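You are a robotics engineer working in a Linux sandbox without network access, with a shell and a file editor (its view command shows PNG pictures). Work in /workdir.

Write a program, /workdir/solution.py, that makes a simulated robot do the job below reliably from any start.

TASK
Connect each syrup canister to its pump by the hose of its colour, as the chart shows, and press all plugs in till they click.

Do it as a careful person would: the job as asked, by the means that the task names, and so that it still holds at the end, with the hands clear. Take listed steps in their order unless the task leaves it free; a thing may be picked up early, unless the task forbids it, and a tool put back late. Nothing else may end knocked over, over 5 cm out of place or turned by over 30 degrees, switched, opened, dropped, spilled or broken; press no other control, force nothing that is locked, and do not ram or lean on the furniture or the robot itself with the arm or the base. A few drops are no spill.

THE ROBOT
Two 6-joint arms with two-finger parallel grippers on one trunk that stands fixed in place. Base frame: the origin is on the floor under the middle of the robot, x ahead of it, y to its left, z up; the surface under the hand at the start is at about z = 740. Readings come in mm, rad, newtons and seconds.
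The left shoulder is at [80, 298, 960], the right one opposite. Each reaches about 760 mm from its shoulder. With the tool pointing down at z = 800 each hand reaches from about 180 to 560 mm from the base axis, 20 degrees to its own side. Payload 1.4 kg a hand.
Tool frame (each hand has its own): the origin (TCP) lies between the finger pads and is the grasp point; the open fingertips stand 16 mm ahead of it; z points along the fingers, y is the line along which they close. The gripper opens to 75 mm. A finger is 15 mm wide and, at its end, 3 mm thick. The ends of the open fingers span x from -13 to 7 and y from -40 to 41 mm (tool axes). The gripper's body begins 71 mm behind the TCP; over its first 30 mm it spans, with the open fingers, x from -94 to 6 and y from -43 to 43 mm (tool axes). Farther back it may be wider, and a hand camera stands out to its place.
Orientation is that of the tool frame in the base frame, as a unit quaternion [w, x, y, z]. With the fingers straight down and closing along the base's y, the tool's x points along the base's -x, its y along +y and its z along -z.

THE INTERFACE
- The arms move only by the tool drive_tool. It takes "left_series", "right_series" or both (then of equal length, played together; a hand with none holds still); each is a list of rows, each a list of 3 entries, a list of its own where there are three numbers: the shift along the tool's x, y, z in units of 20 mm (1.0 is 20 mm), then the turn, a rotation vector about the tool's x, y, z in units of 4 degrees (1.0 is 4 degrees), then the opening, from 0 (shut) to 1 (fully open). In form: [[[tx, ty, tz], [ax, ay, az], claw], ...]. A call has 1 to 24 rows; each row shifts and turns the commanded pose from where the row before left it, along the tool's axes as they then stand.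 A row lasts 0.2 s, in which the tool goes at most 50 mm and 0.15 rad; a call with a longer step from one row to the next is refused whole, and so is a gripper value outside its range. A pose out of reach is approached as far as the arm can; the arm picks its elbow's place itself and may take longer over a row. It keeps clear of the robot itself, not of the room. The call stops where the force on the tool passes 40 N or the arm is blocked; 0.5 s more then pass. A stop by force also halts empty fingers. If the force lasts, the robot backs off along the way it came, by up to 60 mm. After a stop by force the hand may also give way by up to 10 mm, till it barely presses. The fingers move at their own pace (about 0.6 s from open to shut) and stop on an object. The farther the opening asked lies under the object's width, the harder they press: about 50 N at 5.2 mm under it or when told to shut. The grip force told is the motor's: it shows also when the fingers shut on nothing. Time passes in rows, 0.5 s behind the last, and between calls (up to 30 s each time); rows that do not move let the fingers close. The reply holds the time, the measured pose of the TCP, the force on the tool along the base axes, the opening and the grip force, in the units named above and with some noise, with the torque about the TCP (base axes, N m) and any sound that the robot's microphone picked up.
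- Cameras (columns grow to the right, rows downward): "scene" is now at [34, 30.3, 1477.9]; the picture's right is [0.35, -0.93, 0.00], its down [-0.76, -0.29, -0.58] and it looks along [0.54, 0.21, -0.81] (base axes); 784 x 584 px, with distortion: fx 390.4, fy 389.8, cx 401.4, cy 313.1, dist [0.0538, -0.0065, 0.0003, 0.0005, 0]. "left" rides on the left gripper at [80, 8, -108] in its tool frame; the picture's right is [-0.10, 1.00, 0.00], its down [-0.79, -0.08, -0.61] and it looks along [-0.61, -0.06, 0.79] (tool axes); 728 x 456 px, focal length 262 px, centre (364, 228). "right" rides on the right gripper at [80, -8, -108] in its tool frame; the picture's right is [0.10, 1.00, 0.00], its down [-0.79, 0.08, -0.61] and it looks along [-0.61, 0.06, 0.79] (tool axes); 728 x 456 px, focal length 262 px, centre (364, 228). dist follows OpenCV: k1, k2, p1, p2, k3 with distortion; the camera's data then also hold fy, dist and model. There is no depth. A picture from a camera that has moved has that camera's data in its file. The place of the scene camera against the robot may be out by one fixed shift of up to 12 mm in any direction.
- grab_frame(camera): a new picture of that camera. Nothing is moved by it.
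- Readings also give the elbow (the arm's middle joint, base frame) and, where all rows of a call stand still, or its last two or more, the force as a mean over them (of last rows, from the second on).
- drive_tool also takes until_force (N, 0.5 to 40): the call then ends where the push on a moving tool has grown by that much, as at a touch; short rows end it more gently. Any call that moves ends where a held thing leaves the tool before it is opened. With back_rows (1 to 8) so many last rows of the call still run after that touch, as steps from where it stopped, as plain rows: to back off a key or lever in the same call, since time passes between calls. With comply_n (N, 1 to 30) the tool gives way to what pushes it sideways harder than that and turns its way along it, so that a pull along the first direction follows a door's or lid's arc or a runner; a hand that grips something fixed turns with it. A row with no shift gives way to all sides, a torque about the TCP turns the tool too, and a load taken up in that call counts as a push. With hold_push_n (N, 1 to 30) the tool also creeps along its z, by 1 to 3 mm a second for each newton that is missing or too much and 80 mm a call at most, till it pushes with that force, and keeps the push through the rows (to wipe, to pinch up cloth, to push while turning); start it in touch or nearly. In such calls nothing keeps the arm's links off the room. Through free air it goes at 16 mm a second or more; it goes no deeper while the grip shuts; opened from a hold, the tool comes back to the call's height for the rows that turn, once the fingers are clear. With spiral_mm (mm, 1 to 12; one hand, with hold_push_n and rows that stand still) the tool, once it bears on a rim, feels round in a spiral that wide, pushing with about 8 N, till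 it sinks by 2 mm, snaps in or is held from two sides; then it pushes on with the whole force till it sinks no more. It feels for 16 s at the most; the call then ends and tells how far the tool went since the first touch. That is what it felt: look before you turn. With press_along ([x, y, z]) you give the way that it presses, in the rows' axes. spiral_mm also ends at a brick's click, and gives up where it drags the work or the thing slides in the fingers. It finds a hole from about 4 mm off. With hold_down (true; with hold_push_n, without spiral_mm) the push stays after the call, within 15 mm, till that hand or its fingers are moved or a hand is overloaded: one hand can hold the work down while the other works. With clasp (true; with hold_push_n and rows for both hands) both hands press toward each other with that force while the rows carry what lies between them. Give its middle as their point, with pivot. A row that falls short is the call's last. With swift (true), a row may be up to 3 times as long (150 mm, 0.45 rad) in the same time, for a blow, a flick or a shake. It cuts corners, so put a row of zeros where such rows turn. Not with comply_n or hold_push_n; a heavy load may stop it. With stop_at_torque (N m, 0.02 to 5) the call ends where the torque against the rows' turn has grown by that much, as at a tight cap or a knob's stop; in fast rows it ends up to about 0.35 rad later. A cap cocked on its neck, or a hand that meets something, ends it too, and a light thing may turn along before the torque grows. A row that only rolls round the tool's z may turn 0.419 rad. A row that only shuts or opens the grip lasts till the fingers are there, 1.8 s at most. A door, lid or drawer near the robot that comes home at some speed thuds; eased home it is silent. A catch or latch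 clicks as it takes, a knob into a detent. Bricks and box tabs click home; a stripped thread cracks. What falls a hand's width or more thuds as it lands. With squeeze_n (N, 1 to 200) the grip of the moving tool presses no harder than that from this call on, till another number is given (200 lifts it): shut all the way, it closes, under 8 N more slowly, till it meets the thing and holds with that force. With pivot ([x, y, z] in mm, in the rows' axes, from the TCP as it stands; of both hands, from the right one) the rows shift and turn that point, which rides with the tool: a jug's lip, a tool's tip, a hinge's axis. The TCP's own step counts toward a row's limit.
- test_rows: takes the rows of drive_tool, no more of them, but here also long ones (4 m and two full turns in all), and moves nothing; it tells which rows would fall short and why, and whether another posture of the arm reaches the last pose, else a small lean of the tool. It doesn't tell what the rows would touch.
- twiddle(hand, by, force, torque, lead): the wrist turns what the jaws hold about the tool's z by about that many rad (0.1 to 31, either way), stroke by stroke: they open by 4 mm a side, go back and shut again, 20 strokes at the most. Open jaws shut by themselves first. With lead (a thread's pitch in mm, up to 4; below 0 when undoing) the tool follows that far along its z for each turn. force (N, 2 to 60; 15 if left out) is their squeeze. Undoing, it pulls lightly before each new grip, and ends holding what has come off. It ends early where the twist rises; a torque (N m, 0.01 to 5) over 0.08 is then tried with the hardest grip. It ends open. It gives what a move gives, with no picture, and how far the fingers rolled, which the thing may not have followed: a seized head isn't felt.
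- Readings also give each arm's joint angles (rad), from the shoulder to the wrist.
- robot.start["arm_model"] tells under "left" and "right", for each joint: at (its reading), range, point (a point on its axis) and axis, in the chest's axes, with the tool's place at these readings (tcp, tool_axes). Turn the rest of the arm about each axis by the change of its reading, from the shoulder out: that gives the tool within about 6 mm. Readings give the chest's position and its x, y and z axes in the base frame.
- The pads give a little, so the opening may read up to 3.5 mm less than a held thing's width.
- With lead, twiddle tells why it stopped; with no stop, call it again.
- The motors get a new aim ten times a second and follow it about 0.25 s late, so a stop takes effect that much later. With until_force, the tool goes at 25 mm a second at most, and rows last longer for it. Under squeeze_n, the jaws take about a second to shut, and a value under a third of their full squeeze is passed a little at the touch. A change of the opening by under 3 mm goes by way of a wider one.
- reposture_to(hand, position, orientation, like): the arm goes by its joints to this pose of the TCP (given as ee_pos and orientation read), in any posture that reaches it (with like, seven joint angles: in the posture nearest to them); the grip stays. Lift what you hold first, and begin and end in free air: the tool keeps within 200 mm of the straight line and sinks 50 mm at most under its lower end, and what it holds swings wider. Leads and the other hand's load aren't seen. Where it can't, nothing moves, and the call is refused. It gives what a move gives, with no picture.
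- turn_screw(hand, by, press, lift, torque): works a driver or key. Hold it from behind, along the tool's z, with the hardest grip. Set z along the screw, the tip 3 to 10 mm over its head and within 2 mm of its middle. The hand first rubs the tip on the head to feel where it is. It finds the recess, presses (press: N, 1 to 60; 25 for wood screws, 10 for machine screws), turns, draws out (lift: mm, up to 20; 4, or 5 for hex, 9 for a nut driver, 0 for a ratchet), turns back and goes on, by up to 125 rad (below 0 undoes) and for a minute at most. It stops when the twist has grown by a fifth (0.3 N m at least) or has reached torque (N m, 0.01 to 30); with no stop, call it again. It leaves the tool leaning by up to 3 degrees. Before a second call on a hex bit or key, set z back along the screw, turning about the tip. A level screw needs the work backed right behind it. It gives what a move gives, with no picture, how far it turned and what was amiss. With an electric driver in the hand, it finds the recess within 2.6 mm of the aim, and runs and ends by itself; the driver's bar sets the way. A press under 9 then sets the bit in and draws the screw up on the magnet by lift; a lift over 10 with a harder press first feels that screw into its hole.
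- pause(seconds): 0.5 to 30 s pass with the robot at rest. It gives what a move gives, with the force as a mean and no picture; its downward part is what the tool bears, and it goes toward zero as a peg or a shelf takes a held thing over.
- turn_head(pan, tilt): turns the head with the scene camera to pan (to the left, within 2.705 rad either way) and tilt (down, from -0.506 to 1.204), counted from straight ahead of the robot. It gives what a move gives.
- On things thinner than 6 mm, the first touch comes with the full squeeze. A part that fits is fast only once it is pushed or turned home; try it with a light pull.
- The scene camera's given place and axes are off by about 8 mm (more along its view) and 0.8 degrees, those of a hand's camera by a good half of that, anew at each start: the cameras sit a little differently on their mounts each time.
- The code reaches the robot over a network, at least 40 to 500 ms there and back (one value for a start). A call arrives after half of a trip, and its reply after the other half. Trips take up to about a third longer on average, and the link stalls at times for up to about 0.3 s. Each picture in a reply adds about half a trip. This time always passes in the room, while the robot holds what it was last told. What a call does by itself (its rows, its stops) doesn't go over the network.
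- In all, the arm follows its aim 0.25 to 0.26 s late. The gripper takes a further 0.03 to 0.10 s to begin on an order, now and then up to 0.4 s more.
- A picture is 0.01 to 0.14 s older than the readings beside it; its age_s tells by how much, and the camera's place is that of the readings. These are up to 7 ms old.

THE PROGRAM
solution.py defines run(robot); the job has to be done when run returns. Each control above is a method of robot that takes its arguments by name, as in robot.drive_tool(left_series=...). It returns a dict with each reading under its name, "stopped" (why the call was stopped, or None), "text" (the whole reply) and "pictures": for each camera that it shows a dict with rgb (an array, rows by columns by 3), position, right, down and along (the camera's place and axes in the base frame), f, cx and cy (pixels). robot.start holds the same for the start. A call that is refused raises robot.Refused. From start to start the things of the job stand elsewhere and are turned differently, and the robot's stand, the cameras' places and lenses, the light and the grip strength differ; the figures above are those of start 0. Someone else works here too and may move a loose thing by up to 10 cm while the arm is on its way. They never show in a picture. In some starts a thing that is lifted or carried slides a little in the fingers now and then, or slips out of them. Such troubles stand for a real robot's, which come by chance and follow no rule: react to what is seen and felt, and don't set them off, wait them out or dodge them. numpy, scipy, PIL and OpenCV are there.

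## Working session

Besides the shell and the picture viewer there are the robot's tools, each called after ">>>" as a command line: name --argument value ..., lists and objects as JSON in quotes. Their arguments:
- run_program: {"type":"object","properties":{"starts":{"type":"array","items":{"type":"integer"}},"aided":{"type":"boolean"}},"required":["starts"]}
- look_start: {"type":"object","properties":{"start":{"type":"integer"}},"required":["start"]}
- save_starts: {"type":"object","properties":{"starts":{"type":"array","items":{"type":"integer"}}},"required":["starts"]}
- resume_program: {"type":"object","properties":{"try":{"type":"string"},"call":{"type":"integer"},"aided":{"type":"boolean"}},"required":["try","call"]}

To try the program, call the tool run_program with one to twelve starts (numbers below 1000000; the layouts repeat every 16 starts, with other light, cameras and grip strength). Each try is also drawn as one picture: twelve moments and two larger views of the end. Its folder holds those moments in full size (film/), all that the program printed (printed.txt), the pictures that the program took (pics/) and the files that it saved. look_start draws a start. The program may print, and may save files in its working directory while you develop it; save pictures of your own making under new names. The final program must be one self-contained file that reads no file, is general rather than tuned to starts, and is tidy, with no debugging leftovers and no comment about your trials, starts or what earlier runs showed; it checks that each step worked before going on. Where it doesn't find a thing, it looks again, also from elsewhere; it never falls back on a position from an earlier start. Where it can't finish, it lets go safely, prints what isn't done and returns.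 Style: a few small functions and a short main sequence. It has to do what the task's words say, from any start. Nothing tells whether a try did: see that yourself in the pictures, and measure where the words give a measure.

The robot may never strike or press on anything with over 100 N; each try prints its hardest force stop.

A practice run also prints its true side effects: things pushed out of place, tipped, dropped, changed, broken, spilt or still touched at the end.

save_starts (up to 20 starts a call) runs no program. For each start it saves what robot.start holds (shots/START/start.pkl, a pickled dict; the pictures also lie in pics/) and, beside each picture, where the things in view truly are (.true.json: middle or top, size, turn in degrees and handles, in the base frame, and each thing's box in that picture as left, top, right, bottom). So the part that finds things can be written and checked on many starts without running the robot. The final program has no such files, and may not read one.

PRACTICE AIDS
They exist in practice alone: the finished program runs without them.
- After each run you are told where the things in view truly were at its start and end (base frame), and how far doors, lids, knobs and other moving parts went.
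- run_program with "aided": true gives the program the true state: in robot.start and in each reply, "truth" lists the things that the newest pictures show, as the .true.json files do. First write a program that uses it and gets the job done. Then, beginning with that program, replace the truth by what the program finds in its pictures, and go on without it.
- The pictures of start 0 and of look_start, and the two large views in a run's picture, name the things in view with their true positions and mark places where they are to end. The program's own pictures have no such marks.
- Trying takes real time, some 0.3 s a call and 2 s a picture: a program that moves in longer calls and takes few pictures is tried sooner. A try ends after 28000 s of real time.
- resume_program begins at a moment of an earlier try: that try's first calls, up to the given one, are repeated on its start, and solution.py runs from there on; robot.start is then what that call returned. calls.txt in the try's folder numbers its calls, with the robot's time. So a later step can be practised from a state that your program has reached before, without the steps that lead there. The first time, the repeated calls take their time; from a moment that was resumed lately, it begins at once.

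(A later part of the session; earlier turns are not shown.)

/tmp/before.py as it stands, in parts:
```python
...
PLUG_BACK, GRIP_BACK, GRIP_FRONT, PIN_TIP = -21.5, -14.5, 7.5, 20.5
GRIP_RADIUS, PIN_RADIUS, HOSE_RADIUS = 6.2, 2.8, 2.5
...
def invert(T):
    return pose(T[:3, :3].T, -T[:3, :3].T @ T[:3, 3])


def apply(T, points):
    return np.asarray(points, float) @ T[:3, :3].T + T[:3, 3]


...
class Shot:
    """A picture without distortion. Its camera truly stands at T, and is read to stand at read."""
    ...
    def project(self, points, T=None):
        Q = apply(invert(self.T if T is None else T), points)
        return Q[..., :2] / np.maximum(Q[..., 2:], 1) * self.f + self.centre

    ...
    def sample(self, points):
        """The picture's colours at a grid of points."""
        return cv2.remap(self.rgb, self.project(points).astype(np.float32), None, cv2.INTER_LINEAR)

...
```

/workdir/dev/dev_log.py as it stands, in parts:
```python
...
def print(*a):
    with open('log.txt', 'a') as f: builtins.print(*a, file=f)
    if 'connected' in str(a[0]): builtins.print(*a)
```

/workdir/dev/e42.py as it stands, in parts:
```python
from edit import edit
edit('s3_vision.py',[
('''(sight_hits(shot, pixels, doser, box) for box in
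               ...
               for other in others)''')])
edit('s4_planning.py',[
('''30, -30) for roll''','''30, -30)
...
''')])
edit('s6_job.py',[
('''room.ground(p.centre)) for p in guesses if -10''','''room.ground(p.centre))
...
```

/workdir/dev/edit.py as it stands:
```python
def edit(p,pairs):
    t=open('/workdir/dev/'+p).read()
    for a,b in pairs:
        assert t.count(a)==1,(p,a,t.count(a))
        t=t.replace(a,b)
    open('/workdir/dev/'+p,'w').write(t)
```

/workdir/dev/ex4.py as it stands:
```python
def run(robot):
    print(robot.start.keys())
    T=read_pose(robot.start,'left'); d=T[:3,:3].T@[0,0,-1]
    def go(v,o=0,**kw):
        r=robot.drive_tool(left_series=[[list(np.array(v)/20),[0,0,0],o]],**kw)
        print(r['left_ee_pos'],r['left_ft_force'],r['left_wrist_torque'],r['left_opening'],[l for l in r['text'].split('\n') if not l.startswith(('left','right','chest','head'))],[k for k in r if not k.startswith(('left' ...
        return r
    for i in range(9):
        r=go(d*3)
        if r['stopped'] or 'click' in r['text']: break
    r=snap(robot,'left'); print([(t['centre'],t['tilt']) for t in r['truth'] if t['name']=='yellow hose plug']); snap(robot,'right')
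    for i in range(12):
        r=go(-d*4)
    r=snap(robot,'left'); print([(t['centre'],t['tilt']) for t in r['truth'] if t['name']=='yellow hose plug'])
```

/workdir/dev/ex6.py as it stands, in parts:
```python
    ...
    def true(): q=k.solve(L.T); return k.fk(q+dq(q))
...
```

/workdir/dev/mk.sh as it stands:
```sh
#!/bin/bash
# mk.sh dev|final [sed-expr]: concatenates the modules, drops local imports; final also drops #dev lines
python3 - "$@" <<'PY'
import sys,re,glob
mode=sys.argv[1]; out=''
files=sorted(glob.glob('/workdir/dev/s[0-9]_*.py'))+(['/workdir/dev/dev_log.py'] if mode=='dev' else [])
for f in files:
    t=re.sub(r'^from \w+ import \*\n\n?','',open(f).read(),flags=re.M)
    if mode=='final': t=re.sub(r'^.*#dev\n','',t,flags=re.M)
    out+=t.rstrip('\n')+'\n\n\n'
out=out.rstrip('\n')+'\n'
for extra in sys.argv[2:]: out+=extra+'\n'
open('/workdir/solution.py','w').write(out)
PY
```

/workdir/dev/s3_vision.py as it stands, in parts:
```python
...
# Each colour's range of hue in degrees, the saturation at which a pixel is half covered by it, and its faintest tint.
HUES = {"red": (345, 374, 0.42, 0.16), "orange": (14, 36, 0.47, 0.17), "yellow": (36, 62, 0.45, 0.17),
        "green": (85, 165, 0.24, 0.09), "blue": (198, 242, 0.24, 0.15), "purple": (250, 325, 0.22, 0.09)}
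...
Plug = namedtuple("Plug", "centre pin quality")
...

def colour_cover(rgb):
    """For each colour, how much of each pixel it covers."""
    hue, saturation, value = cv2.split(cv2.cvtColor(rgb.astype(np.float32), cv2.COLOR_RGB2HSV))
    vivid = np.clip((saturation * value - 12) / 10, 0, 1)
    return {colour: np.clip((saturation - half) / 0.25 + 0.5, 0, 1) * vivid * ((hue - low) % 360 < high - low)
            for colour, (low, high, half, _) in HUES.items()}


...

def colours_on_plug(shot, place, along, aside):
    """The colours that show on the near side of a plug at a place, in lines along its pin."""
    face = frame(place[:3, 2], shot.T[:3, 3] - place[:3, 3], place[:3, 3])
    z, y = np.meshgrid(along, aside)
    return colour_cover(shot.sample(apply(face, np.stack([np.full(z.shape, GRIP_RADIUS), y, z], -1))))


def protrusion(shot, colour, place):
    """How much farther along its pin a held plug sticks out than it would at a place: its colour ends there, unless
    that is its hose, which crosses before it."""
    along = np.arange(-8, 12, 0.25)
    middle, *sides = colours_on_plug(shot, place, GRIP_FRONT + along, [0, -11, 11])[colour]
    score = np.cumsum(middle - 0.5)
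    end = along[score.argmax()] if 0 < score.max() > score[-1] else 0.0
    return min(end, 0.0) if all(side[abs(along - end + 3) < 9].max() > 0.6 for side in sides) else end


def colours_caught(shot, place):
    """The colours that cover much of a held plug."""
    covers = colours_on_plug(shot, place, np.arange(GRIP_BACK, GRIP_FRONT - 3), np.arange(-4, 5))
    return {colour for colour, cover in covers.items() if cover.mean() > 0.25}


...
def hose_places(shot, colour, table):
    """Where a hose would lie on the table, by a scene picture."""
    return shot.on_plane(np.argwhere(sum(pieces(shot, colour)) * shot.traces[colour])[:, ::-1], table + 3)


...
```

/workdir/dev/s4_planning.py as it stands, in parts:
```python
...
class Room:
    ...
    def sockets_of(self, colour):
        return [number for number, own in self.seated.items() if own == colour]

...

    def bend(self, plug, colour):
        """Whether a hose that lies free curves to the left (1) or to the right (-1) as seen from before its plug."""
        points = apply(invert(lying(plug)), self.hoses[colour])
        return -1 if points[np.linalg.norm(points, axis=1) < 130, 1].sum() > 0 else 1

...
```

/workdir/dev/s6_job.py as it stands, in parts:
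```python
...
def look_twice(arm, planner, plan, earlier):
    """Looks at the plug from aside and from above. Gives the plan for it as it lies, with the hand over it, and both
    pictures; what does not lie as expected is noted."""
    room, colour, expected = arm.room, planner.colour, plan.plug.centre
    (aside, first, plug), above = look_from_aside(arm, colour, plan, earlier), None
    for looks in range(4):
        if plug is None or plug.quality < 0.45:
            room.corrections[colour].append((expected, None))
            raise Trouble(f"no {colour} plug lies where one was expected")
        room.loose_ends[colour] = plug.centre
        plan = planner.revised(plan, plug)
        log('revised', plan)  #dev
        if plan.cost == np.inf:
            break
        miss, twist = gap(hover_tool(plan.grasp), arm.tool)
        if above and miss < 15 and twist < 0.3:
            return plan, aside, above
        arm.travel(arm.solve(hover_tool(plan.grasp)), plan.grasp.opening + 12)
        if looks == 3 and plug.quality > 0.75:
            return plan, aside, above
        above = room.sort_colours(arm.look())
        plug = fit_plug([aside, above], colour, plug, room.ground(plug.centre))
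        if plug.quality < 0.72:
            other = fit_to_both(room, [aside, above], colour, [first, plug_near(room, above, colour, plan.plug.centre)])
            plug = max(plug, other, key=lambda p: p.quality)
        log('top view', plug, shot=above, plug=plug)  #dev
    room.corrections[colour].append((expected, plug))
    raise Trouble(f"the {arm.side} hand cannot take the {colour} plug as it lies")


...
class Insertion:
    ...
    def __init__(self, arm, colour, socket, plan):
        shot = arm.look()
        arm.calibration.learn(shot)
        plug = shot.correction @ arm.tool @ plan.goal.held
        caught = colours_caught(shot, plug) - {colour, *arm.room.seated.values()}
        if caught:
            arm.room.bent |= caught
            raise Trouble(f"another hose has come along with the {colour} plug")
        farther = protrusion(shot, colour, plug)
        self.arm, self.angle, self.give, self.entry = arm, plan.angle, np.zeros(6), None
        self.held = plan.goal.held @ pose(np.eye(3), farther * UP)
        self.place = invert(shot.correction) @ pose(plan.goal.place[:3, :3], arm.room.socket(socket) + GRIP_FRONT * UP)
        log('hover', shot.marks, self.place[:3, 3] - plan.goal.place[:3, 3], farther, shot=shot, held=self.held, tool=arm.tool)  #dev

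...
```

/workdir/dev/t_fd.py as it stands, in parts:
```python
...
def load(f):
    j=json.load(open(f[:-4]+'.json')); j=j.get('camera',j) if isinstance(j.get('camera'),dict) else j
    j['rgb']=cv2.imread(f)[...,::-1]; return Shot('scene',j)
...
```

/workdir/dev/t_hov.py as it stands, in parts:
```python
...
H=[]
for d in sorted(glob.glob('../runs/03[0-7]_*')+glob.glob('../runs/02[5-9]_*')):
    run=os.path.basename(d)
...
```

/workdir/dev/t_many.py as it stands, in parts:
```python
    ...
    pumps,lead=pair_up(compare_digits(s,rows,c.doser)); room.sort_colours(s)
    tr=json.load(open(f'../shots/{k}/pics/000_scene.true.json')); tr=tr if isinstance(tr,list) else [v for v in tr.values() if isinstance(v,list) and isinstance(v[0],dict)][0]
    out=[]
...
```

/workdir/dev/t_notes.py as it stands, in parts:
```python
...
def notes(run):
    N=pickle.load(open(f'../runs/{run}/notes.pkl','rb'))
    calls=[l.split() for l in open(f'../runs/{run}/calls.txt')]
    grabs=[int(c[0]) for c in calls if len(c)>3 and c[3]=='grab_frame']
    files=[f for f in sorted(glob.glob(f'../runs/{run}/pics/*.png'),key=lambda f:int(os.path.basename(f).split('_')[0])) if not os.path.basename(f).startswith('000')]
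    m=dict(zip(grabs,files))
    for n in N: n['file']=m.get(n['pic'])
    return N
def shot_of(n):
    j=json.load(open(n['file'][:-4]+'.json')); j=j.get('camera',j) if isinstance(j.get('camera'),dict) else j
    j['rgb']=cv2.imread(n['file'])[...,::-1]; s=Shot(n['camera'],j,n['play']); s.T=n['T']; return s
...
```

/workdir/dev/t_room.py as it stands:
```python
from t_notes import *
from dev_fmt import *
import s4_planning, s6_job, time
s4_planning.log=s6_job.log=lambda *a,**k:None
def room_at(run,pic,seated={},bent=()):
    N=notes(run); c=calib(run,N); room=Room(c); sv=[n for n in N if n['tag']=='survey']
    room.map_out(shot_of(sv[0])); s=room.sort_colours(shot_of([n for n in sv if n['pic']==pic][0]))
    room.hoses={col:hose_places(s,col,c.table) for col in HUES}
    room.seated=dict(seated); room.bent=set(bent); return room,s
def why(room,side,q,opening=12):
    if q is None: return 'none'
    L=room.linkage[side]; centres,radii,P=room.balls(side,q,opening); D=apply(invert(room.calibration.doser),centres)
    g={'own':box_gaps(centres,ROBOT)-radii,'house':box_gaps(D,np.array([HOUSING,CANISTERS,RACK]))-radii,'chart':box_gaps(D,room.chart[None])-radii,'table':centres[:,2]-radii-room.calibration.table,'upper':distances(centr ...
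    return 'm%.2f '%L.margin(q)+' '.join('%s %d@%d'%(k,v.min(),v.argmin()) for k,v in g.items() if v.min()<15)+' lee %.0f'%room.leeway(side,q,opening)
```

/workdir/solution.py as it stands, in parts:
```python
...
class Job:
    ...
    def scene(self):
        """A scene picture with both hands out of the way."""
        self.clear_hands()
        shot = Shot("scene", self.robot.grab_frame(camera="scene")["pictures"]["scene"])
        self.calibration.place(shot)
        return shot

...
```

View /tmp/m.png

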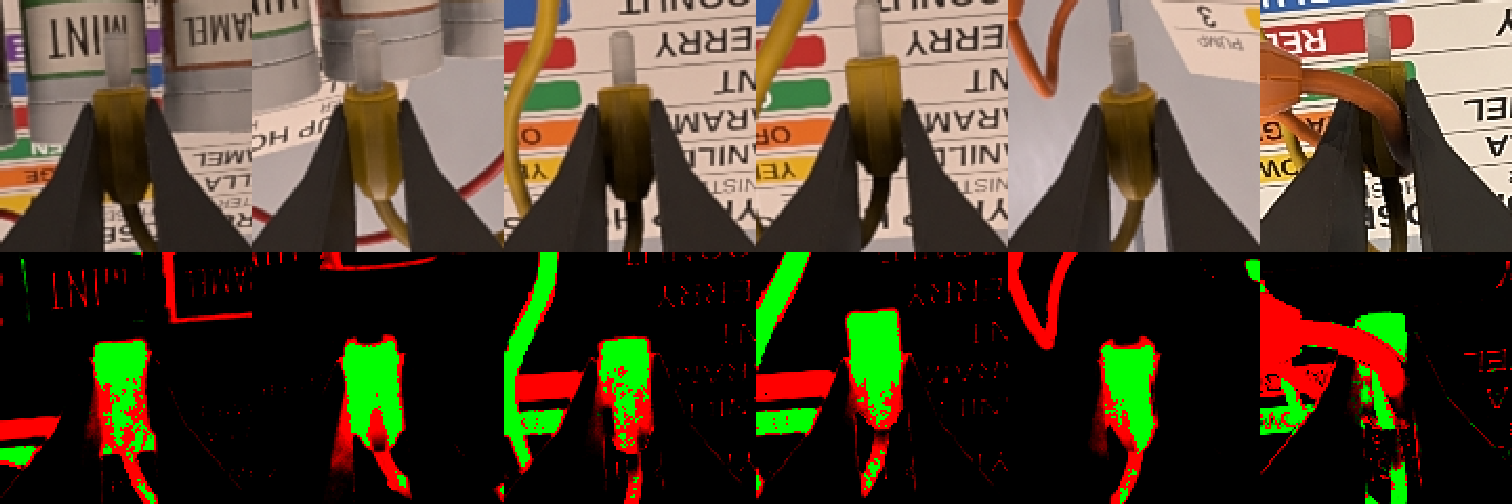

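```bash
cd /workdir/dev; cat > e43.py <<'E'
from edit import edit
edit('s3_vision.py',[('''def colour_cover(rgb):
    """For each colour, how much of each pixel it covers."""
''','''def colour_cover(rgb, margin=0):
    """For each colour, how much of each pixel it covers; hues within a margin of its range's ends do not count."""
'''),
('''    return {colour: np.clip((saturation - half) / 0.25 + 0.5, 0, 1) * vivid * ((hue - low) % 360 < high - low)
''','''    return {colour: np.clip((saturation - half) / 0.25 + 0.5, 0, 1) * vivid * ((hue - low - margin) % 360 < high - low - 2 * margin)
'''.replace(' * vivid * (', ' * vivid\n            * (')),
('''def colours_on_plug(shot, place, along, aside):
    """The colours that show on the near side of a plug at a place, in lines along its pin."""
''','''def plug_picture(shot, place, along, aside):
    """What shows on the near side of a plug at a place, in lines along its pin."""
'''),
('''    return colour_cover(shot.sample(apply(face, np.stack([np.full(z.shape, GRIP_RADIUS), y, z], -1))))
''','''    return shot.sample(apply(face, np.stack([np.full(z.shape, GRIP_RADIUS), y, z], -1)))
'''),
('''colours_on_plug(shot, place, GRIP_FRONT + along, [0, -11, 11])[colour]''','''colour_cover(plug_picture(shot, place, GRIP_FRONT + along, [0, -11, 11]))[colour]'''),
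('''    """The colours that cover much of a held plug."""
    covers = colours_on_plug(shot, place, np.arange(GRIP_BACK, GRIP_FRONT - 3), np.arange(-4, 5))
''','''    """The colours that plainly cover much of a held plug; the fingers' shade shifts its own hue a little."""
    covers = colour_cover(plug_picture(shot, place, np.arange(GRIP_BACK, GRIP_FRONT - 3), np.arange(-4, 5)), 6)
''')])
edit('s4_planning.py',[('''    def bend(self, plug, colour):
''','''    def loose_hoses_at(self, point):
        """The colours of the hoses that are in no socket and lie close to a point."""
        return {colour for colour, points in self.hoses.items()
                if not self.sockets_of(colour) and (np.linalg.norm(points - point, axis=1) < 70).any()}

    def bend(self, plug, colour):
''')])
edit('s6_job.py',[('''colours_caught(shot, plug) - {colour, *arm.room.seated.values()}''','''(colours_caught(shot, plug) - {colour}) & arm.room.loose_hoses_at(plan.plug.centre)''')])
E
python3 e43.py; cat > t_stow3.py <<'E'
from t_room import *
import pickle,collections
H=pickle.load(open('/tmp/hov.pkl','rb')); R=[]; HU=collections.defaultdict(list)
def test(s,place,colour,name):
    P=plug_picture(s,place,np.arange(GRIP_BACK,GRIP_FRONT-3),np.arange(-4,5))
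    for c,v in colour_cover(P,6).items():
        if c!=colour: R.append((round(float(v.mean()),2),name,colour,c))
    h=cv2.cvtColor(plug_picture(s,place,np.arange(-2,4),np.arange(-3,4)).astype(np.float32),cv2.COLOR_RGB2HSV)[...,0]
    HU[colour].append(np.median((h+20)%360-20))
for h in H:
    n=h['n']; s=shot_of(n); test(s,h['place'],n['colour'],(h['run'],n['pic']))
    if h['run']=='037_start5027' and n['pic']==429: rel=invert(s.T)@h['place']
for k in (154,184,212,233,374):
    f='../runs/039_start220/pics/%03d_left'%k; j=json.load(open(f+'.json')); j=j.get('camera',j) if isinstance(j.get('camera'),dict) else j
    j['rgb']=cv2.imread(f+'.png')[...,::-1]; s=Shot('left',j); test(s,s.T@rel,'yellow',('220',k))
    print(k,colours_caught(s,s.T@rel), R[-5:][1], protrusion(s,'yellow',s.T@rel))
for r in sorted(R)[::-1][:8]: print(r)
for c,v in HU.items(): print(c,np.percentile(v,[0,3,10,50,90,97,100]).round())
room,s=room_at('037_start5027',453,{1: 'red', 9: 'red', 3: 'purple', 11: 'purple', 2: 'yellow'}); print(room.loose_hoses_at(np.array([217,497.5,756.2])), room.loose_hoses_at(np.array([217,0,756.2])))
room,s=room_at('037_start5027',477,{1: 'red', 9: 'red', 3: 'purple', 11: 'purple', 2: 'yellow'}); room.hoses['orange']=hose_places(s,'orange',740); print(room.hoses['orange'].shape,room.loose_hoses_at(np.array([217,497.5,756.2])))
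s.traces['green'][:]=False; room.hoses['green']=hose_places(s,'green',740); print(room.hoses['green'].shape,room.loose_hoses_at(np.array([217,497.5,756.2])))
E
python3 t_stow3.py; grep -n -A5 "def colour_cover" s3_vision.py
```

```text
154 set() (0.0, ('220', 154), 'yellow', 'orange') -8.0
184 set() (0.0, ('220', 184), 'yellow', 'orange') 0.0
212 set() (0.0, ('220', 212), 'yellow', 'orange') -7.0
233 set() (0.01, ('220', 233), 'yellow', 'orange') -0.75
374 set() (0.01, ('220', 374), 'yellow', 'orange') 0.0
(0.49, ('037_start5027', 466), 'yellow', 'orange')
(0.34, ('031_start89', 572), 'blue', 'green')
(0.29, ('034_start103', 327), 'red', 'green')
(0.22, ('029_start41', 776), 'purple', 'green')
(0.14, ('029_start41', 776), 'purple', 'red')
(0.08, ('034_start100', 470), 'blue', 'green')
(0.08, ('029_start41', 776), 'purple', 'yellow')
(0.07, ('028_start21', 37), 'orange', 'green')
purple [129. 270. 273. 278. 285. 287. 290.]
green [124. 125. 127. 131. 136. 137. 138.]
orange [20. 21. 21. 22. 24. 25. 59.]
blue [ 43. 215. 217. 218. 219. 220. 221.]
yellow [25. 28. 39. 43. 45. 48. 48.]
red [  1.   1.   2.   3.   4.   4. 124.]
{'orange'} set()
(0, 3) set()
(0, 3) set()
26:def colour_cover(rgb, margin=0):
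27-    """For each colour, how much of each pixel it covers; hues within a margin of its range's ends do not count."""
28-    hue, saturation, value = cv2.split(cv2.cvtColor(rgb.astype(np.float32), cv2.COLOR_RGB2HSV))
29-    vivid = np.clip((saturation * value - 12) / 10, 0, 1)
30-    return {colour: np.clip((saturation - half) / 0.25 + 0.5, 0, 1) * vivid
31-            * ((hue - low - margin) % 360 < high - low - 2 * margin)
```

```bash
cd /workdir; python3 - <<'E'
from PIL import Image, ImageDraw
import glob,os
fs=sorted(glob.glob('runs/039_start217/pics/*.png'),key=lambda f:int(os.path.basename(f).split('_')[0]))
print(' '.join(os.path.basename(f)[:-4] for f in fs[22:]))
sc=[f for f in fs if 'scene' in f][3:]
W=Image.new('RGB',(266*6,220*5))
for i,f in enumerate(sc[:30]):
    im=Image.open(f).convert('RGB').crop((150,170,550,500)).resize((266,220),Image.LANCZOS)
    ImageDraw.Draw(im).text((5,5),os.path.basename(f),fill=(255,0,0))
    W.paste(im,(266*(i%6),220*(i//6)))
W.save('/tmp/m0.png')
E
```

```text
068_scene 072_left 075_left 089_left 099_scene 101_left 104_left 114_left 125_scene 129_right 131_right 141_right 156_scene 158_right 160_right 164_right 172_right 187_scene 190_right 192_right 205_right 215_scene 218_left 220_left 235_left 245_scene 248_right 250_right 263_right 275_scene 277_left 279_left 290_left 343_scene 345_left 347_left 350_left 354_scene 357_left 359_left 362_left 366_scene 369_left 371_left 374_left 377_scene 380_left 382_left 386_scene 389_left 391_left 394_left 397_scene 400_left 402_left 406_scene 409_left 411_left 414_left 417_scene 420_left 422_left 425_left 428_scene 431_left 433_left 436_left 439_scene 442_left 444_left 460_scene 470_scene 473_left 475_left 489_left 583_scene 586_left 589_left 599_left 608_scene 610_left 612_left 614_left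 616_left 624_left 635_scene 637_left 642_right 647_left 651_right 667_scene 669_left 671_left 680_left 691_scene 693_left 697_left 699_left 709_left 723_scene
```

View /tmp/m0.png

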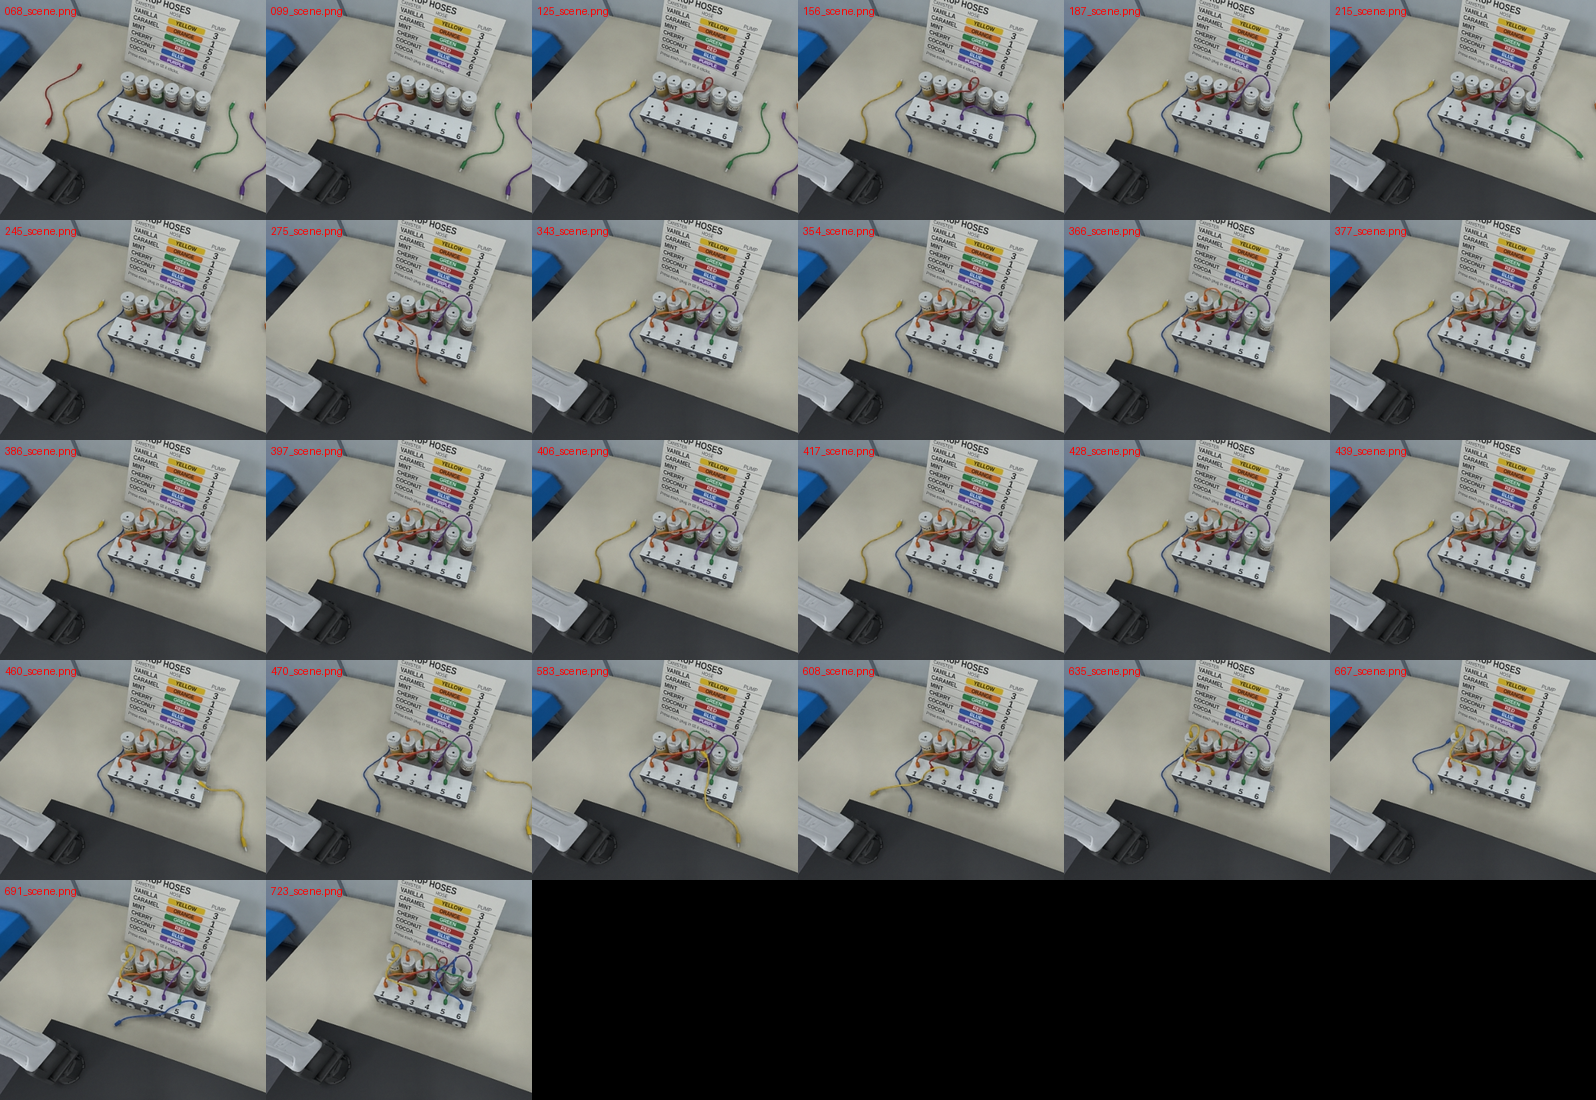

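```bash
cd /workdir/dev; cat > t_hue.py <<'E'
from t_room import *
import collections
A=collections.defaultdict(list)
for d in sorted(glob.glob('../runs/03[0-7]_*')+glob.glob('../runs/02[0-9]_*')):
    run=os.path.basename(d)
    try: N=notes(run)
    except Exception: continue
    sv=None
    for n in N:
        if n['tag']=='survey': sv=n
        if n['tag']=='top view' and n['colour'] in('orange','yellow') and n['file'] and n['plug'][2]>0.75:
            p=Plug(*n['plug'])
            for kind,m in (('hand',n),('scene',sv)):
                if m is None or not m['file']: continue
                s=shot_of(m); x,y=s.project(p.centre-3*p.pin).astype(int); r=8 if kind=='hand' else 5
                c=s.rgb[max(y-r,0):y+r+1,max(x-r,0):x+r+1]
                if c.size<100: continue
                h,sat,v=cv2.split(cv2.cvtColor(c.astype(np.float32),cv2.COLOR_RGB2HSV))
                for part,k in (('core',sat>0.65),('edge',(sat>0.42)&(sat<0.55))):
                    k=k&(h>10)&(h<70)
                    if k.sum()>5: A[kind,part,n['colour']].append(np.median(h[k]))
for k in sorted(A): print(k,len(A[k]),np.percentile(A[k],[0,2,10,50,90,98,100]).round(1))
B=collections.defaultdict(list)
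for f in sorted(glob.glob('../shots/*/pics/*scene*.true.json')):
    im=cv2.imread(f.replace('.true.json','.png'))[...,::-1]; J=json.load(open(f)); J=J if isinstance(J,list) else next(v for v in J.values() if isinstance(v,list))
    for t in J:
        if t.get('name') in('orange hose plug','yellow hose plug'):
            l,tp,r,b=map(int,[v for k,v in t.items() if 'box' in k][0]); c=im[max(tp,0):b+1,max(l,0):r+1]
            if c.size<30: continue
            h,sat,v=cv2.split(cv2.cvtColor(c.astype(np.float32),cv2.COLOR_RGB2HSV))
            for part,k in (('core',sat>0.62),('edge',(sat>0.42)&(sat<0.55))):
                k=k&(h>10)&(h<70)
                if k.sum()>4: B[part,t['name']].append(np.median(h[k]))
for k in sorted(B): print(k,len(B[k]),np.percentile(B[k],[0,2,10,50,90,98,100]).round(1))
E
timeout 200 python3 t_hue.py; cat t_many.py | head -30
```

```text
('hand', 'core', 'orange') 110 [11.4 13.7 21.8 23.  24.6 25.5 25.7]
('hand', 'core', 'yellow') 105 [40.7 41.3 42.1 44.7 47.3 49.1 49.9]
('hand', 'edge', 'orange') 23 [16.7 17.  19.1 22.8 25.1 25.9 26.4]
('hand', 'edge', 'yellow') 10 [39.1 39.3 40.2 42.  44.8 47.4 48.1]
('scene', 'core', 'orange') 107 [21.6 22.5 23.1 24.  25.7 26.4 26.5]
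('scene', 'core', 'yellow') 105 [40.8 42.2 43.2 45.1 46.6 49.5 50.8]
('scene', 'edge', 'orange') 101 [23.1 23.8 24.5 25.7 27.  29.4 29.6]
('scene', 'edge', 'yellow') 105 [34.9 38.1 39.5 42.7 45.7 49.4 50.7]
from t_room import *
for k in map(int,sys.argv[1:]):
    st=pickle.load(open(f'../shots/{k}/start.pkl','rb')); c=Calibration(st); s=Shot('scene',st['pictures']['scene']); room=Room(c)
    try:
        c.begin(find_doser(s)); ok=c.learn(s); rows=room.map_out(s)
    except Trouble as t:
        print(k,k%16,'TROUBLE',t); continue
    pumps,lead=pair_up(compare_digits(s,rows,c.doser)); room.sort_colours(s)
    tr=json.load(open(f'../shots/{k}/pics/000_scene.true.json')); tr=tr if isinstance(tr,list) else [v for v in tr.values() if isinstance(v,list) and isinstance(v[0],dict)][0]
    out=[]
    for col in HUES:
        ps=loose_plugs(room,s,col); T=[np.array(t['centre'] if 'centre' in t else t['middle']) for t in tr if t['name']==col+' hose plug']
        miss=[t for t in T if not any(np.linalg.norm(p.centre-t)<60 for p in ps)]
        out.append(col[0]+':'+'/'.join('%.2f'%p.quality for p in ps)+('!'*len(miss)))
    print(k,k%16,ok,len(s.marks),''.join(r[0] for r in rows),pumps,round(lead,2),len(room.outline),'bright',int(np.median(s.rgb[250:400,300:500].max(2))),' '.join(out),flush=True)Traceback (most recent call last):
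  File "/workdir/dev/t_hue.py", line 28, in <module>
    l,tp,r,b=map(int,[v for k,v in t.items() if 'box' in k][0]); c=im[max(tp,0):b+1,max(l,0):r+1]
                     ~~~~~~~~~~~~~~~~~~~~~~~~~~~~~~~~~~~~~~^^^
IndexError: list index out of range
```

```bash
cd /workdir/dev; S=$(seq 5000 5023); rm -rf /workdir/dev_old; mkdir /workdir/dev_old; cp *.py /workdir/dev_old/; cat > e44.py <<'E'
from edit import edit
edit('s3_vision.py',[('"orange": (14, 36,','"orange": (14, 33,'),('"yellow": (36, 62,','"yellow": (33, 62,'),('np.arange(-4, 5)), 6)','np.arange(-4, 5)), 4)')])
E
python3 e44.py; (cd /workdir/dev_old; OMP_NUM_THREADS=1 timeout 400 python3 t_many.py $S > /tmp/old.txt 2>&1) & OMP_NUM_THREADS=1 timeout 400 python3 t_many.py $S > /tmp/new.txt 2>&1; wait; rm -rf /workdir/dev_old; wc -l /tmp/old.txt /tmp/new.txt; paste -d'\n' <(awk '{print $1,$(NF-4),$(NF-3)}' /tmp/old.txt) <(awk '{print $1,$(NF-4),$(NF-3)}' /tmp/new.txt) | paste - -; diff <(cut -d' ' -f1-11 /tmp/old.txt) <(cut -d' ' -f1-11 /tmp/new.txt); python3 t_stow3.py | head -14
```

```text
  24 /tmp/old.txt
  24 /tmp/new.txt
  48 total
5000 o:0.86! y:0.88/0.86	5000 o:0.86! y:0.88/0.86
5001 o:0.86! y:0.88	5001 o:0.86! y:0.88
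5002 o:0.86/0.86 y:0.81	5002 o:0.86/0.86 y:0.81
5003 o:0.87/0.85 y:0.87/0.49!	5003 o:0.87/0.85 y:0.87/0.49!
5004 o:0.86/0.80 y:0.86	5004 o:0.86/0.82 y:0.86
5005 the doser	5005 the doser
5006 o:0.85! y:0.85!	5006 o:0.85! y:0.85/0.73
5007 o:0.84/0.84 y:0.84	5007 o:0.84/0.84 y:0.84
5008 o:0.85/0.83 y:0.89!	5008 o:0.85/0.83 y:0.89/0.59!
5009 o:0.88/0.86 y:0.86/0.85	5009 o:0.88/0.86 y:0.86/0.85
5010 o:0.88/0.87 y:0.87	5010 o:0.88/0.87 y:0.87
5011 o:0.87/0.85/0.57 y:0.85	5011 o:0.87/0.85/0.57 y:0.85
5012 o:0.87/0.85 y:0.73/0.63	5012 o:0.87/0.85 y:0.73/0.63
5013 o:0.86/0.82 y:0.47!!	5013 o:0.86/0.82 y:0.46!!
5014 o:0.85/0.78 y:0.86/0.85	5014 o:0.85/0.78 y:0.86/0.85
5015 o:0.86! y:0.87!	5015 o:0.86! y:0.87!
5016 o:0.86! y:0.87/0.86	5016 o:0.86! y:0.87/0.86
5017 o:0.86! y:!!	5017 o:0.86! y:!!
5018 o:0.87/0.87 y:0.83	5018 o:0.87/0.87 y:0.83
5019 o:0.86/0.84 y:0.86/0.85	5019 o:0.86/0.84 y:0.86/0.85
5020 o:0.86/0.84 y:0.86/0.66	5020 o:0.86/0.84 y:0.86/0.66
5021 o:0.86/0.85 y:0.85/0.53!	5021 o:0.86/0.85 y:0.85/0.53!
5022 the doser	5022 the doser
5023 o:0.86/0.85 y:0.87	5023 o:0.86/0.85 y:0.87
154 {'yellow'} (0.0, ('220', 154), 'yellow', 'orange') -7.5
184 {'yellow'} (0.0, ('220', 184), 'yellow', 'orange') 0.0
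212 {'yellow'} (0.0, ('220', 212), 'yellow', 'orange') -6.5
233 {'yellow'} (0.0, ('220', 233), 'yellow', 'orange') -0.25
374 {'yellow'} (0.0, ('220', 374), 'yellow', 'orange') 0.0
(0.47, ('037_start5027', 466), 'yellow', 'orange')
(0.34, ('031_start89', 572), 'blue', 'green')
(0.29, ('034_start103', 327), 'red', 'green')
(0.22, ('029_start41', 776), 'purple', 'green')
(0.14, ('029_start41', 776), 'purple', 'red')
(0.08, ('034_start100', 470), 'blue', 'green')
(0.08, ('029_start41', 776), 'purple', 'yellow')
(0.07, ('028_start21', 37), 'orange', 'green')
purple [129. 270. 273. 278. 285. 287. 290.]
```

```bash
cd /workdir; dev/mk.sh final; python3 -c "import solution"; mkdir -p dev/bak11; cp dev/s[0-9]_*.py dev/bak11/; cp solution.py dev/bak11/final.py; diff dev/bak10/final.py solution.py; grep -c "#dev" solution.py; grep "^5005\|^5022" /tmp/new.txt; ls runs | grep -c "start\(224\|225\|228\|230\|232\|5005\)$"
```

```text
449c449
< HUES = {"red": (345, 374, 0.42, 0.16), "orange": (14, 36, 0.47, 0.17), "yellow": (36, 62, 0.45, 0.17),
---
> HUES = {"red": (345, 374, 0.42, 0.16), "orange": (14, 33, 0.47, 0.17), "yellow": (33, 62, 0.45, 0.17),
469,470c469,470
< def colour_cover(rgb):
<     """For each colour, how much of each pixel it covers."""
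---
> def colour_cover(rgb, margin=0):
>     """For each colour, how much of each pixel it covers; hues within a margin of its range's ends do not count."""
473c473,474
<     return {colour: np.clip((saturation - half) / 0.25 + 0.5, 0, 1) * vivid * ((hue - low) % 360 < high - low)
---
>     return {colour: np.clip((saturation - half) / 0.25 + 0.5, 0, 1) * vivid
>             * ((hue - low - margin) % 360 < high - low - 2 * margin)
669,670c670,671
< def colours_on_plug(shot, place, along, aside):
<     """The colours that show on the near side of a plug at a place, in lines along its pin."""
---
> def plug_picture(shot, place, along, aside):
>     """What shows on the near side of a plug at a place, in lines along its pin."""
673c674
<     return colour_cover(shot.sample(apply(face, np.stack([np.full(z.shape, GRIP_RADIUS), y, z], -1))))
---
>     return shot.sample(apply(face, np.stack([np.full(z.shape, GRIP_RADIUS), y, z], -1)))
680c681
<     middle, *sides = colours_on_plug(shot, place, GRIP_FRONT + along, [0, -11, 11])[colour]
---
>     middle, *sides = colour_cover(plug_picture(shot, place, GRIP_FRONT + along, [0, -11, 11]))[colour]
687,688c688,689
<     """The colours that cover much of a held plug."""
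<     covers = colours_on_plug(shot, place, np.arange(GRIP_BACK, GRIP_FRONT - 3), np.arange(-4, 5))
---
>     """The colours that plainly cover much of a held plug; the fingers' shade shifts its own hue a little."""
>     covers = colour_cover(plug_picture(shot, place, np.arange(GRIP_BACK, GRIP_FRONT - 3), np.arange(-4, 5)), 4)
985a987,991
>     def loose_hoses_at(self, point):
>         """The colours of the hoses that are in no socket and lie close to a point."""
>         return {colour for colour, points in self.hoses.items()
>                 if not self.sockets_of(colour) and (np.linalg.norm(points - point, axis=1) < 70).any()}
> 
1737c1743
<         caught = colours_caught(shot, plug) - {colour, *arm.room.seated.values()}
---
>         caught = (colours_caught(shot, plug) - {colour}) & arm.room.loose_hoses_at(plan.plug.centre)
0
5005 13 TROUBLE the doser is not seen
5022 14 TROUBLE the doser is not seen
0
```

>>> run_program --starts '[224,225,228,230,232,5005]'

```text
start 224: the program ran to its end; ended at 841 s after 405 calls; force stops 0; side effects: none; picture: runs/040_start224/film.png
truly, at the start (base frame, mm): yellow hose middle [405.0, 582.0, 743.0]; yellow hose plug middle [261.0, 550.0, 746.0], turned -93.0 degrees; yellow hose plug middle [546.0, 537.0, 746.0], turned -93.0 degrees; orange hose middle [529.0, -92.0, 745.0]; orange hose plug middle [384.0, -68.0, 747.0], turned -83.0 degrees; orange hose plug middle [666.0, -37.0, 746.0], turned -83.0 degrees; green hose middle [416.0, -13.0, 743.0]; green hose plug middle [269.0, 8.0, 746.0], turned -83.0 degrees; green hose plug middle [552.0, 44.0, 746.0], turned -83.0 degrees; red hose middle [393.0, 648.0, 743.0]; red hose plug middle [254.0, 599.0, 746.0], turned -86.0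 degrees; red hose plug middle [538.0, 619.0, 746.0], turned -86.0 degrees; blue hose middle [400.0, 432.0, 743.0]; blue hose plug middle [273.0, 356.0, 746.0], turned -74.0 degrees; blue hose plug middle [548.0, 433.0, 746.0], turned -74.0 degrees; purple hose middle [441.0, -100.0, 743.0]
truly, at the end (base frame, mm): yellow hose middle [453.0, 329.0, 875.0]; yellow hose plug middle [405.0, 248.0, 808.0], turned -57.0 degrees; yellow hose plug middle [495.0, 360.0, 873.0], turned -152.0 degrees; orange hose middle [483.0, 346.0, 896.0]; orange hose plug middle [495.0, 304.0, 874.0], turned 9.0 degrees; orange hose plug middle [405.0, 360.0, 808.0], turned 82.0 degrees; green hose middle [471.0, 184.0, 889.0]; green hose plug middle [405.0, 136.0, 809.0], turned -58.0 degrees; green hose plug middle [495.0, 248.0, 873.0], turned 58.0 degrees; red hose middle [460.0, 258.0, 892.0]; red hose plug middle [405.0, 304.0, 808.0], turned -39.0 degrees; red hose plug middle [495.0, 192.0, 873.0], turned -178.0 degrees; blue hose middle [451.0, 153.0, 885.0]; blue hose plug middle [405.0, 80.0, 808.0], turned -50.0 degrees; blue hose plug middle [496.0, 136.0, 873.0], turned -101.0 degrees; purple hose middle [435.0, 112.0, 875.0]
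all six hoses are connected, and all plugs have clicked

start 225: the program ran to its end; ended at 851 s after 384 calls; force stops 0; side effects: none; picture: runs/040_start225/film.png
truly, at the start (base frame, mm): yellow hose middle [467.0, 487.0, 743.0]; yellow hose plug middle [344.0, 405.0, 746.0], turned -72.0 degrees; yellow hose plug middle [614.0, 495.0, 746.0], turned -72.0 degrees; orange hose middle [370.0, -164.0, 745.0]; orange hose plug middle [227.0, -126.0, 746.0], turned -89.0 degrees; orange hose plug middle [512.0, -123.0, 747.0], turned -90.0 degrees; green hose middle [395.0, -17.0, 743.0]; green hose plug middle [254.0, 28.0, 746.0], turned -92.0 degrees; green hose plug middle [539.0, 16.0, 746.0], turned -92.0 degrees; red hose middle [414.0, 632.0, 743.0]; red hose plug middle [275.0, 581.0, 746.0], turned -85.0 degrees; red hose plug middle [559.0, 605.0, 746.0], turned -85.0 degrees; blue hose middle [373.0, 469.0, 745.0]; blue hose plug middle [235.0, 418.0, 746.0], turned -85.0 degrees; blue hose plug middle [518.0, 441.0, 747.0], turned -85.0 degrees; purple hose middle [457.0, -161.0, 743.0]
truly, at the end (base frame, mm): yellow hose middle [443.0, 324.0, 876.0]; yellow hose plug middle [405.0, 248.0, 808.0], turned -39.0 degrees; yellow hose plug middle [495.0, 360.0, 874.0], turned 140.0 degrees; orange hose middle [478.0, 302.0, 879.0]; orange hose plug middle [405.0, 360.0, 808.0], turned -75.0 degrees; orange hose plug middle [495.0, 304.0, 873.0], turned -10.0 degrees; green hose middle [471.0, 179.0, 897.0]; green hose plug middle [405.0, 136.0, 808.0], turned -67.0 degrees; green hose plug middle [495.0, 248.0, 873.0], turned 37.0 degrees; red hose middle [457.0, 231.0, 883.0]; red hose plug middle [405.0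, 304.0, 808.0], turned -37.0 degrees; red hose plug middle [495.0, 192.0, 873.0], turned -161.0 degrees; blue hose middle [492.0, 116.0, 885.0]; blue hose plug middle [405.0, 80.0, 808.0], turned -67.0 degrees; blue hose plug middle [496.0, 136.0, 874.0], turned -157.0 degrees; purple hose middle [437.0, 113.0, 868.0]
all six hoses are connected, and all plugs have clicked

start 228: the program ran to its end; ended at 1072 s after 489 calls; force stops 0; side effects: none; picture: runs/040_start228/film.png
truly, at the start (base frame, mm): yellow hose middle [484.0, 476.0, 745.0]; yellow hose plug middle [357.0, 402.0, 747.0], turned -75.0 degrees; yellow hose plug middle [633.0, 477.0, 746.0], turned -75.0 degrees; orange hose middle [450.0, -223.0, 743.0]; orange hose plug middle [302.0, -214.0, 746.0], turned -78.0 degrees; orange hose plug middle [581.0, -156.0, 746.0], turned -78.0 degrees; green hose middle [372.0, 31.0, 743.0]; green hose plug middle [261.0, 128.0, 746.0], turned -116.0 degrees; green hose plug middle [517.0, 3.0, 746.0], turned -116.0 degrees; red hose middle [389.0, 598.0, 743.0]; red hose plug middle [245.0, 564.0, 746.0], turned -92.0 degrees; blue hose middle [358.0, 478.0, 743.0]; blue hose plug middle [222.0, 421.0, 746.0], turned -83.0 degrees; purple hose middle [396.0, -116.0, 743.0]; purple hose plug middle [253.0, -78.0, 746.0], turned -89.0 degrees; purple hose plug middle [538.0, -76.0, 746.0], turned -89.0 degrees
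truly, at the end (base frame, mm): yellow hose middle [456.0, 292.0, 901.0]; yellow hose plug middle [495.0, 360.0, 874.0], turned -163.0 degrees; yellow hose plug middle [405.0, 248.0, 808.0], turned 111.0 degrees; orange hose middle [449.0, 295.0, 888.0]; orange hose plug middle [405.0, 360.0, 808.0], turned -80.0 degrees; orange hose plug middle [495.0, 304.0, 873.0], turned 5.0 degrees; green hose middle [450.0, 174.0, 892.0]; green hose plug middle [405.0, 136.0, 808.0], turned -84.0 degrees; green hose plug middle [495.0, 248.0, 873.0], turned 9.0 degrees; red hose middle [460.0, 260.0, 891.0]; red hose plug middle [405.0, 304.0, 808.0], turned -47.0 degrees; red hose plug middle [495.0, 192.0, 873.0], turned -165.0 degrees; blue hose middle [449.0, 147.0, 880.0]; blue hose plug middle [405.0, 80.0, 808.0], turned -55.0 degrees; blue hose plug middle [495.0, 136.0, 873.0], turned -142.0 degrees; purple hose middle [489.0, 142.0, 883.0]
all six hoses are connected, and all plugs have clicked

start 230: the program ran to its end; ended at 848 s after 416 calls; force stops 0; side effects: none; picture: runs/040_start230/film.png
truly, at the start (base frame, mm): yellow hose middle [494.0, 186.0, 745.0]; yellow hose plug middle [352.0, 146.0, 747.0], turned -88.0 degrees; yellow hose plug middle [636.0, 146.0, 746.0], turned -90.0 degrees; orange hose middle [443.0, -484.0, 743.0]; orange hose plug middle [295.0, -468.0, 746.0], turned -81.0 degrees; orange hose plug middle [577.0, -424.0, 746.0], turned -81.0 degrees; green hose middle [443.0, -267.0, 755.0]; green hose plug middle [283.0, -274.0, 747.0], turned -76.0 degrees; red hose middle [387.0, 332.0, 743.0]; red hose plug middle [241.0, 311.0, 746.0], turned -97.0 degrees; red hose plug middle [524.0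, 276.0, 746.0], turned -97.0 degrees; blue hose middle [360.0, 157.0, 743.0]; blue hose plug middle [233.0, 81.0, 746.0], turned -75.0 degrees; blue hose plug middle [507.0, 157.0, 746.0], turned -74.0 degrees; purple hose middle [496.0, -417.0, 746.0]; purple hose plug middle [378.0, -325.0, 746.0], turned -112.0 degrees
truly, at the end (base frame, mm): yellow hose middle [463.0, 24.0, 876.0]; yellow hose plug middle [405.0, -52.0, 808.0], turned -58.0 degrees; yellow hose plug middle [495.0, 60.0, 873.0], turned -166.0 degrees; orange hose middle [467.0, 16.0, 883.0]; orange hose plug middle [405.0, 60.0, 808.0], turned -67.0 degrees; orange hose plug middle [495.0, 4.0, 874.0], turned 137.0 degrees; green hose middle [450.0, -75.0, 872.0]; green hose plug middle [405.0, -164.0, 808.0], turned -73.0 degrees; green hose plug middle [495.0, -52.0, 873.0], turned 37.0 degrees; red hose middle [488.0, -33.0, 884.0]; red hose plug middle [405.0, 4.0, 808.0], turned -68.0 degrees; red hose plug middle [495.0, -108.0, 873.0], turned -162.0 degrees; blue hose middle [494.0, -190.0, 874.0]; blue hose plug middle [405.0, -220.0, 808.0], turned -77.0 degrees; blue hose plug middle [496.0, -164.0, 873.0], turned -154.0 degrees; purple hose middle [468.0, -180.0, 879.0]
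the plug does not click
the orange plug is laid down again
all six hoses are connected, and all plugs have clicked

start 232: the program ran to its end; ended at 757 s after 389 calls; force stops 0; side effects: none; picture: runs/040_start232/film.png
truly, at the start (base frame, mm): yellow hose middle [425.0, 362.0, 743.0]; yellow hose plug middle [280.0, 338.0, 746.0], turned -96.0 degrees; orange hose middle [393.0, -411.0, 743.0]; orange hose plug middle [245.0, -412.0, 746.0], turned -74.0 degrees; orange hose plug middle [519.0, -334.0, 746.0], turned -74.0 degrees; green hose middle [525.0, -246.0, 745.0]; green hose plug middle [395.0, -179.0, 747.0], turned -101.0 degrees; green hose plug middle [671.0, -233.0, 746.0], turned -101.0 degrees; red hose middle [450.0, 471.0, 743.0]; red hose plug middle [305.0, 447.0, 746.0], turned -96.0 degrees; red hose plug middle [588.0, 418.0, 746.0], turned -96.0 degrees; blue hose middle [358.0, 263.0, 743.0]; blue hose plug middle [224.0, 202.0, 746.0], turned -81.0 degrees; blue hose plug middle [505.0, 248.0, 746.0], turned -81.0 degrees; purple hose middle [400.0, -186.0, 743.0]; purple hose plug middle [287.0, -91.0, 746.0], turned -114.0 degrees
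truly, at the end (base frame, mm): yellow hose middle [480.0, 110.0, 888.0]; yellow hose plug middle [405.0, 48.0, 808.0], turned -58.0 degrees; yellow hose plug middle [495.0, 160.0, 873.0], turned 156.0 degrees; orange hose middle [481.0, 109.0, 884.0]; orange hose plug middle [405.0, 160.0, 808.0], turned -67.0 degrees; orange hose plug middle [495.0, 104.0, 873.0], turned 4.0 degrees; green hose middle [477.0, -20.0, 894.0]; green hose plug middle [405.0, -64.0, 808.0], turned -66.0 degrees; green hose plug middle [495.0, 48.0, 873.0], turned 42.0 degrees; red hose middle [491.0, 65.0, 878.0]; red hose plug middle [406.0, 104.0, 808.0], turned -68.0 degrees; red hose plug middle [495.0, -8.0, 873.0], turned -172.0 degrees; blue hose middle [493.0, -91.0, 872.0]; blue hose plug middle [405.0, -120.0, 808.0], turned -68.0 degrees; blue hose plug middle [495.0, -64.0, 874.0], turned -171.0 degrees; purple hose middle [468.0, -77.0, 882.0]
all six hoses are connected, and all plugs have clicked

start 5005: the program ran to its end; ended at 826 s after 425 calls; force stops 0; side effects: none; picture: runs/040_start5005/film.png
truly, at the start (base frame, mm): yellow hose middle [514.0, 293.0, 745.0]; yellow hose plug middle [369.0, 266.0, 747.0], turned -96.0 degrees; yellow hose plug middle [654.0, 246.0, 746.0], turned -93.0 degrees; orange hose middle [407.0, -389.0, 743.0]; orange hose plug middle [266.0, -329.0, 746.0], turned -95.0 degrees; orange hose plug middle [559.0, -396.0, 746.0], turned -115.0 degrees; green hose middle [442.0, -203.0, 743.0]; green hose plug middle [297.0, -174.0, 746.0], turned -86.0 degrees; green hose plug middle [581.0, -153.0, 746.0], turned -86.0 degrees; red hose middle [367.0, 394.0, 743.0]; red hose plug middle [240.0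, 319.0, 746.0], turned -75.0 degrees; red hose plug middle [515.0, 394.0, 746.0], turned -75.0 degrees; blue hose middle [417.0, 295.0, 743.0]; blue hose plug middle [277.0, 247.0, 746.0], turned -87.0 degrees; purple hose middle [507.0, -308.0, 743.0]; purple hose plug middle [367.0, -259.0, 746.0], turned -94.0 degrees
truly, at the end (base frame, mm): yellow hose middle [482.0, 110.0, 885.0]; yellow hose plug middle [405.0, 48.0, 808.0], turned -55.0 degrees; yellow hose plug middle [495.0, 160.0, 873.0], turned 176.0 degrees; orange hose middle [473.0, 101.0, 878.0]; orange hose plug middle [405.0, 160.0, 808.0], turned -68.0 degrees; orange hose plug middle [495.0, 104.0, 874.0], turned 18.0 degrees; green hose middle [468.0, -36.0, 891.0]; green hose plug middle [405.0, -64.0, 808.0], turned -65.0 degrees; green hose plug middle [495.0, 48.0, 873.0], turned 7.0 degrees; red hose middle [488.0, 54.0, 879.0]; red hose plug middle [405.0, 104.0, 808.0], turned -68.0 degrees; red hose plug middle [495.0, -8.0, 873.0], turned -168.0 degrees; blue hose middle [467.0, -63.0, 888.0]; blue hose plug middle [405.0, -120.0, 808.0], turned -66.0 degrees; blue hose plug middle [495.0, -64.0, 873.0], turned -149.0 degrees; purple hose middle [488.0, -64.0, 882.0]
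the left arm was stopped: left hand out of reach, approached as far as the arm can: row 6 (row 6: the arm would meet the robot's body; short by 14.0 mm and 0.017 rad)
all six hoses are connected, and all plugs have clicked
```

```bash
cd /workdir; cmp solution.py dev/bak11/final.py && echo same; ls runs | tail -8; cat > dev/ends.py <<'E'
from PIL import Image, ImageDraw
import glob,os,sys
ds=sorted(glob.glob(f'/workdir/runs/{sys.argv[1]}_*'))
W=Image.new('RGB',(530*3,450*((len(ds)+2)//3)))
for i,d in enumerate(ds):
    f=sorted(glob.glob(d+'/pics/*scene.png'),key=lambda f:int(os.path.basename(f).split('_')[0]))[-1]
    im=Image.open(f).convert('RGB').crop((210,100,590,423)).resize((530,450),Image.LANCZOS)
    ImageDraw.Draw(im).text((5,5),os.path.basename(d)+' '+os.path.basename(f),fill=(255,0,0))
    W.paste(im,(530*(i%3),450*(i//3)))
W.save('/tmp/m0.png')
E
python3 dev/ends.py 040
```

```text
same
039_start217
039_start220
040_start224
040_start225
040_start228
040_start230
040_start232
040_start5005
```

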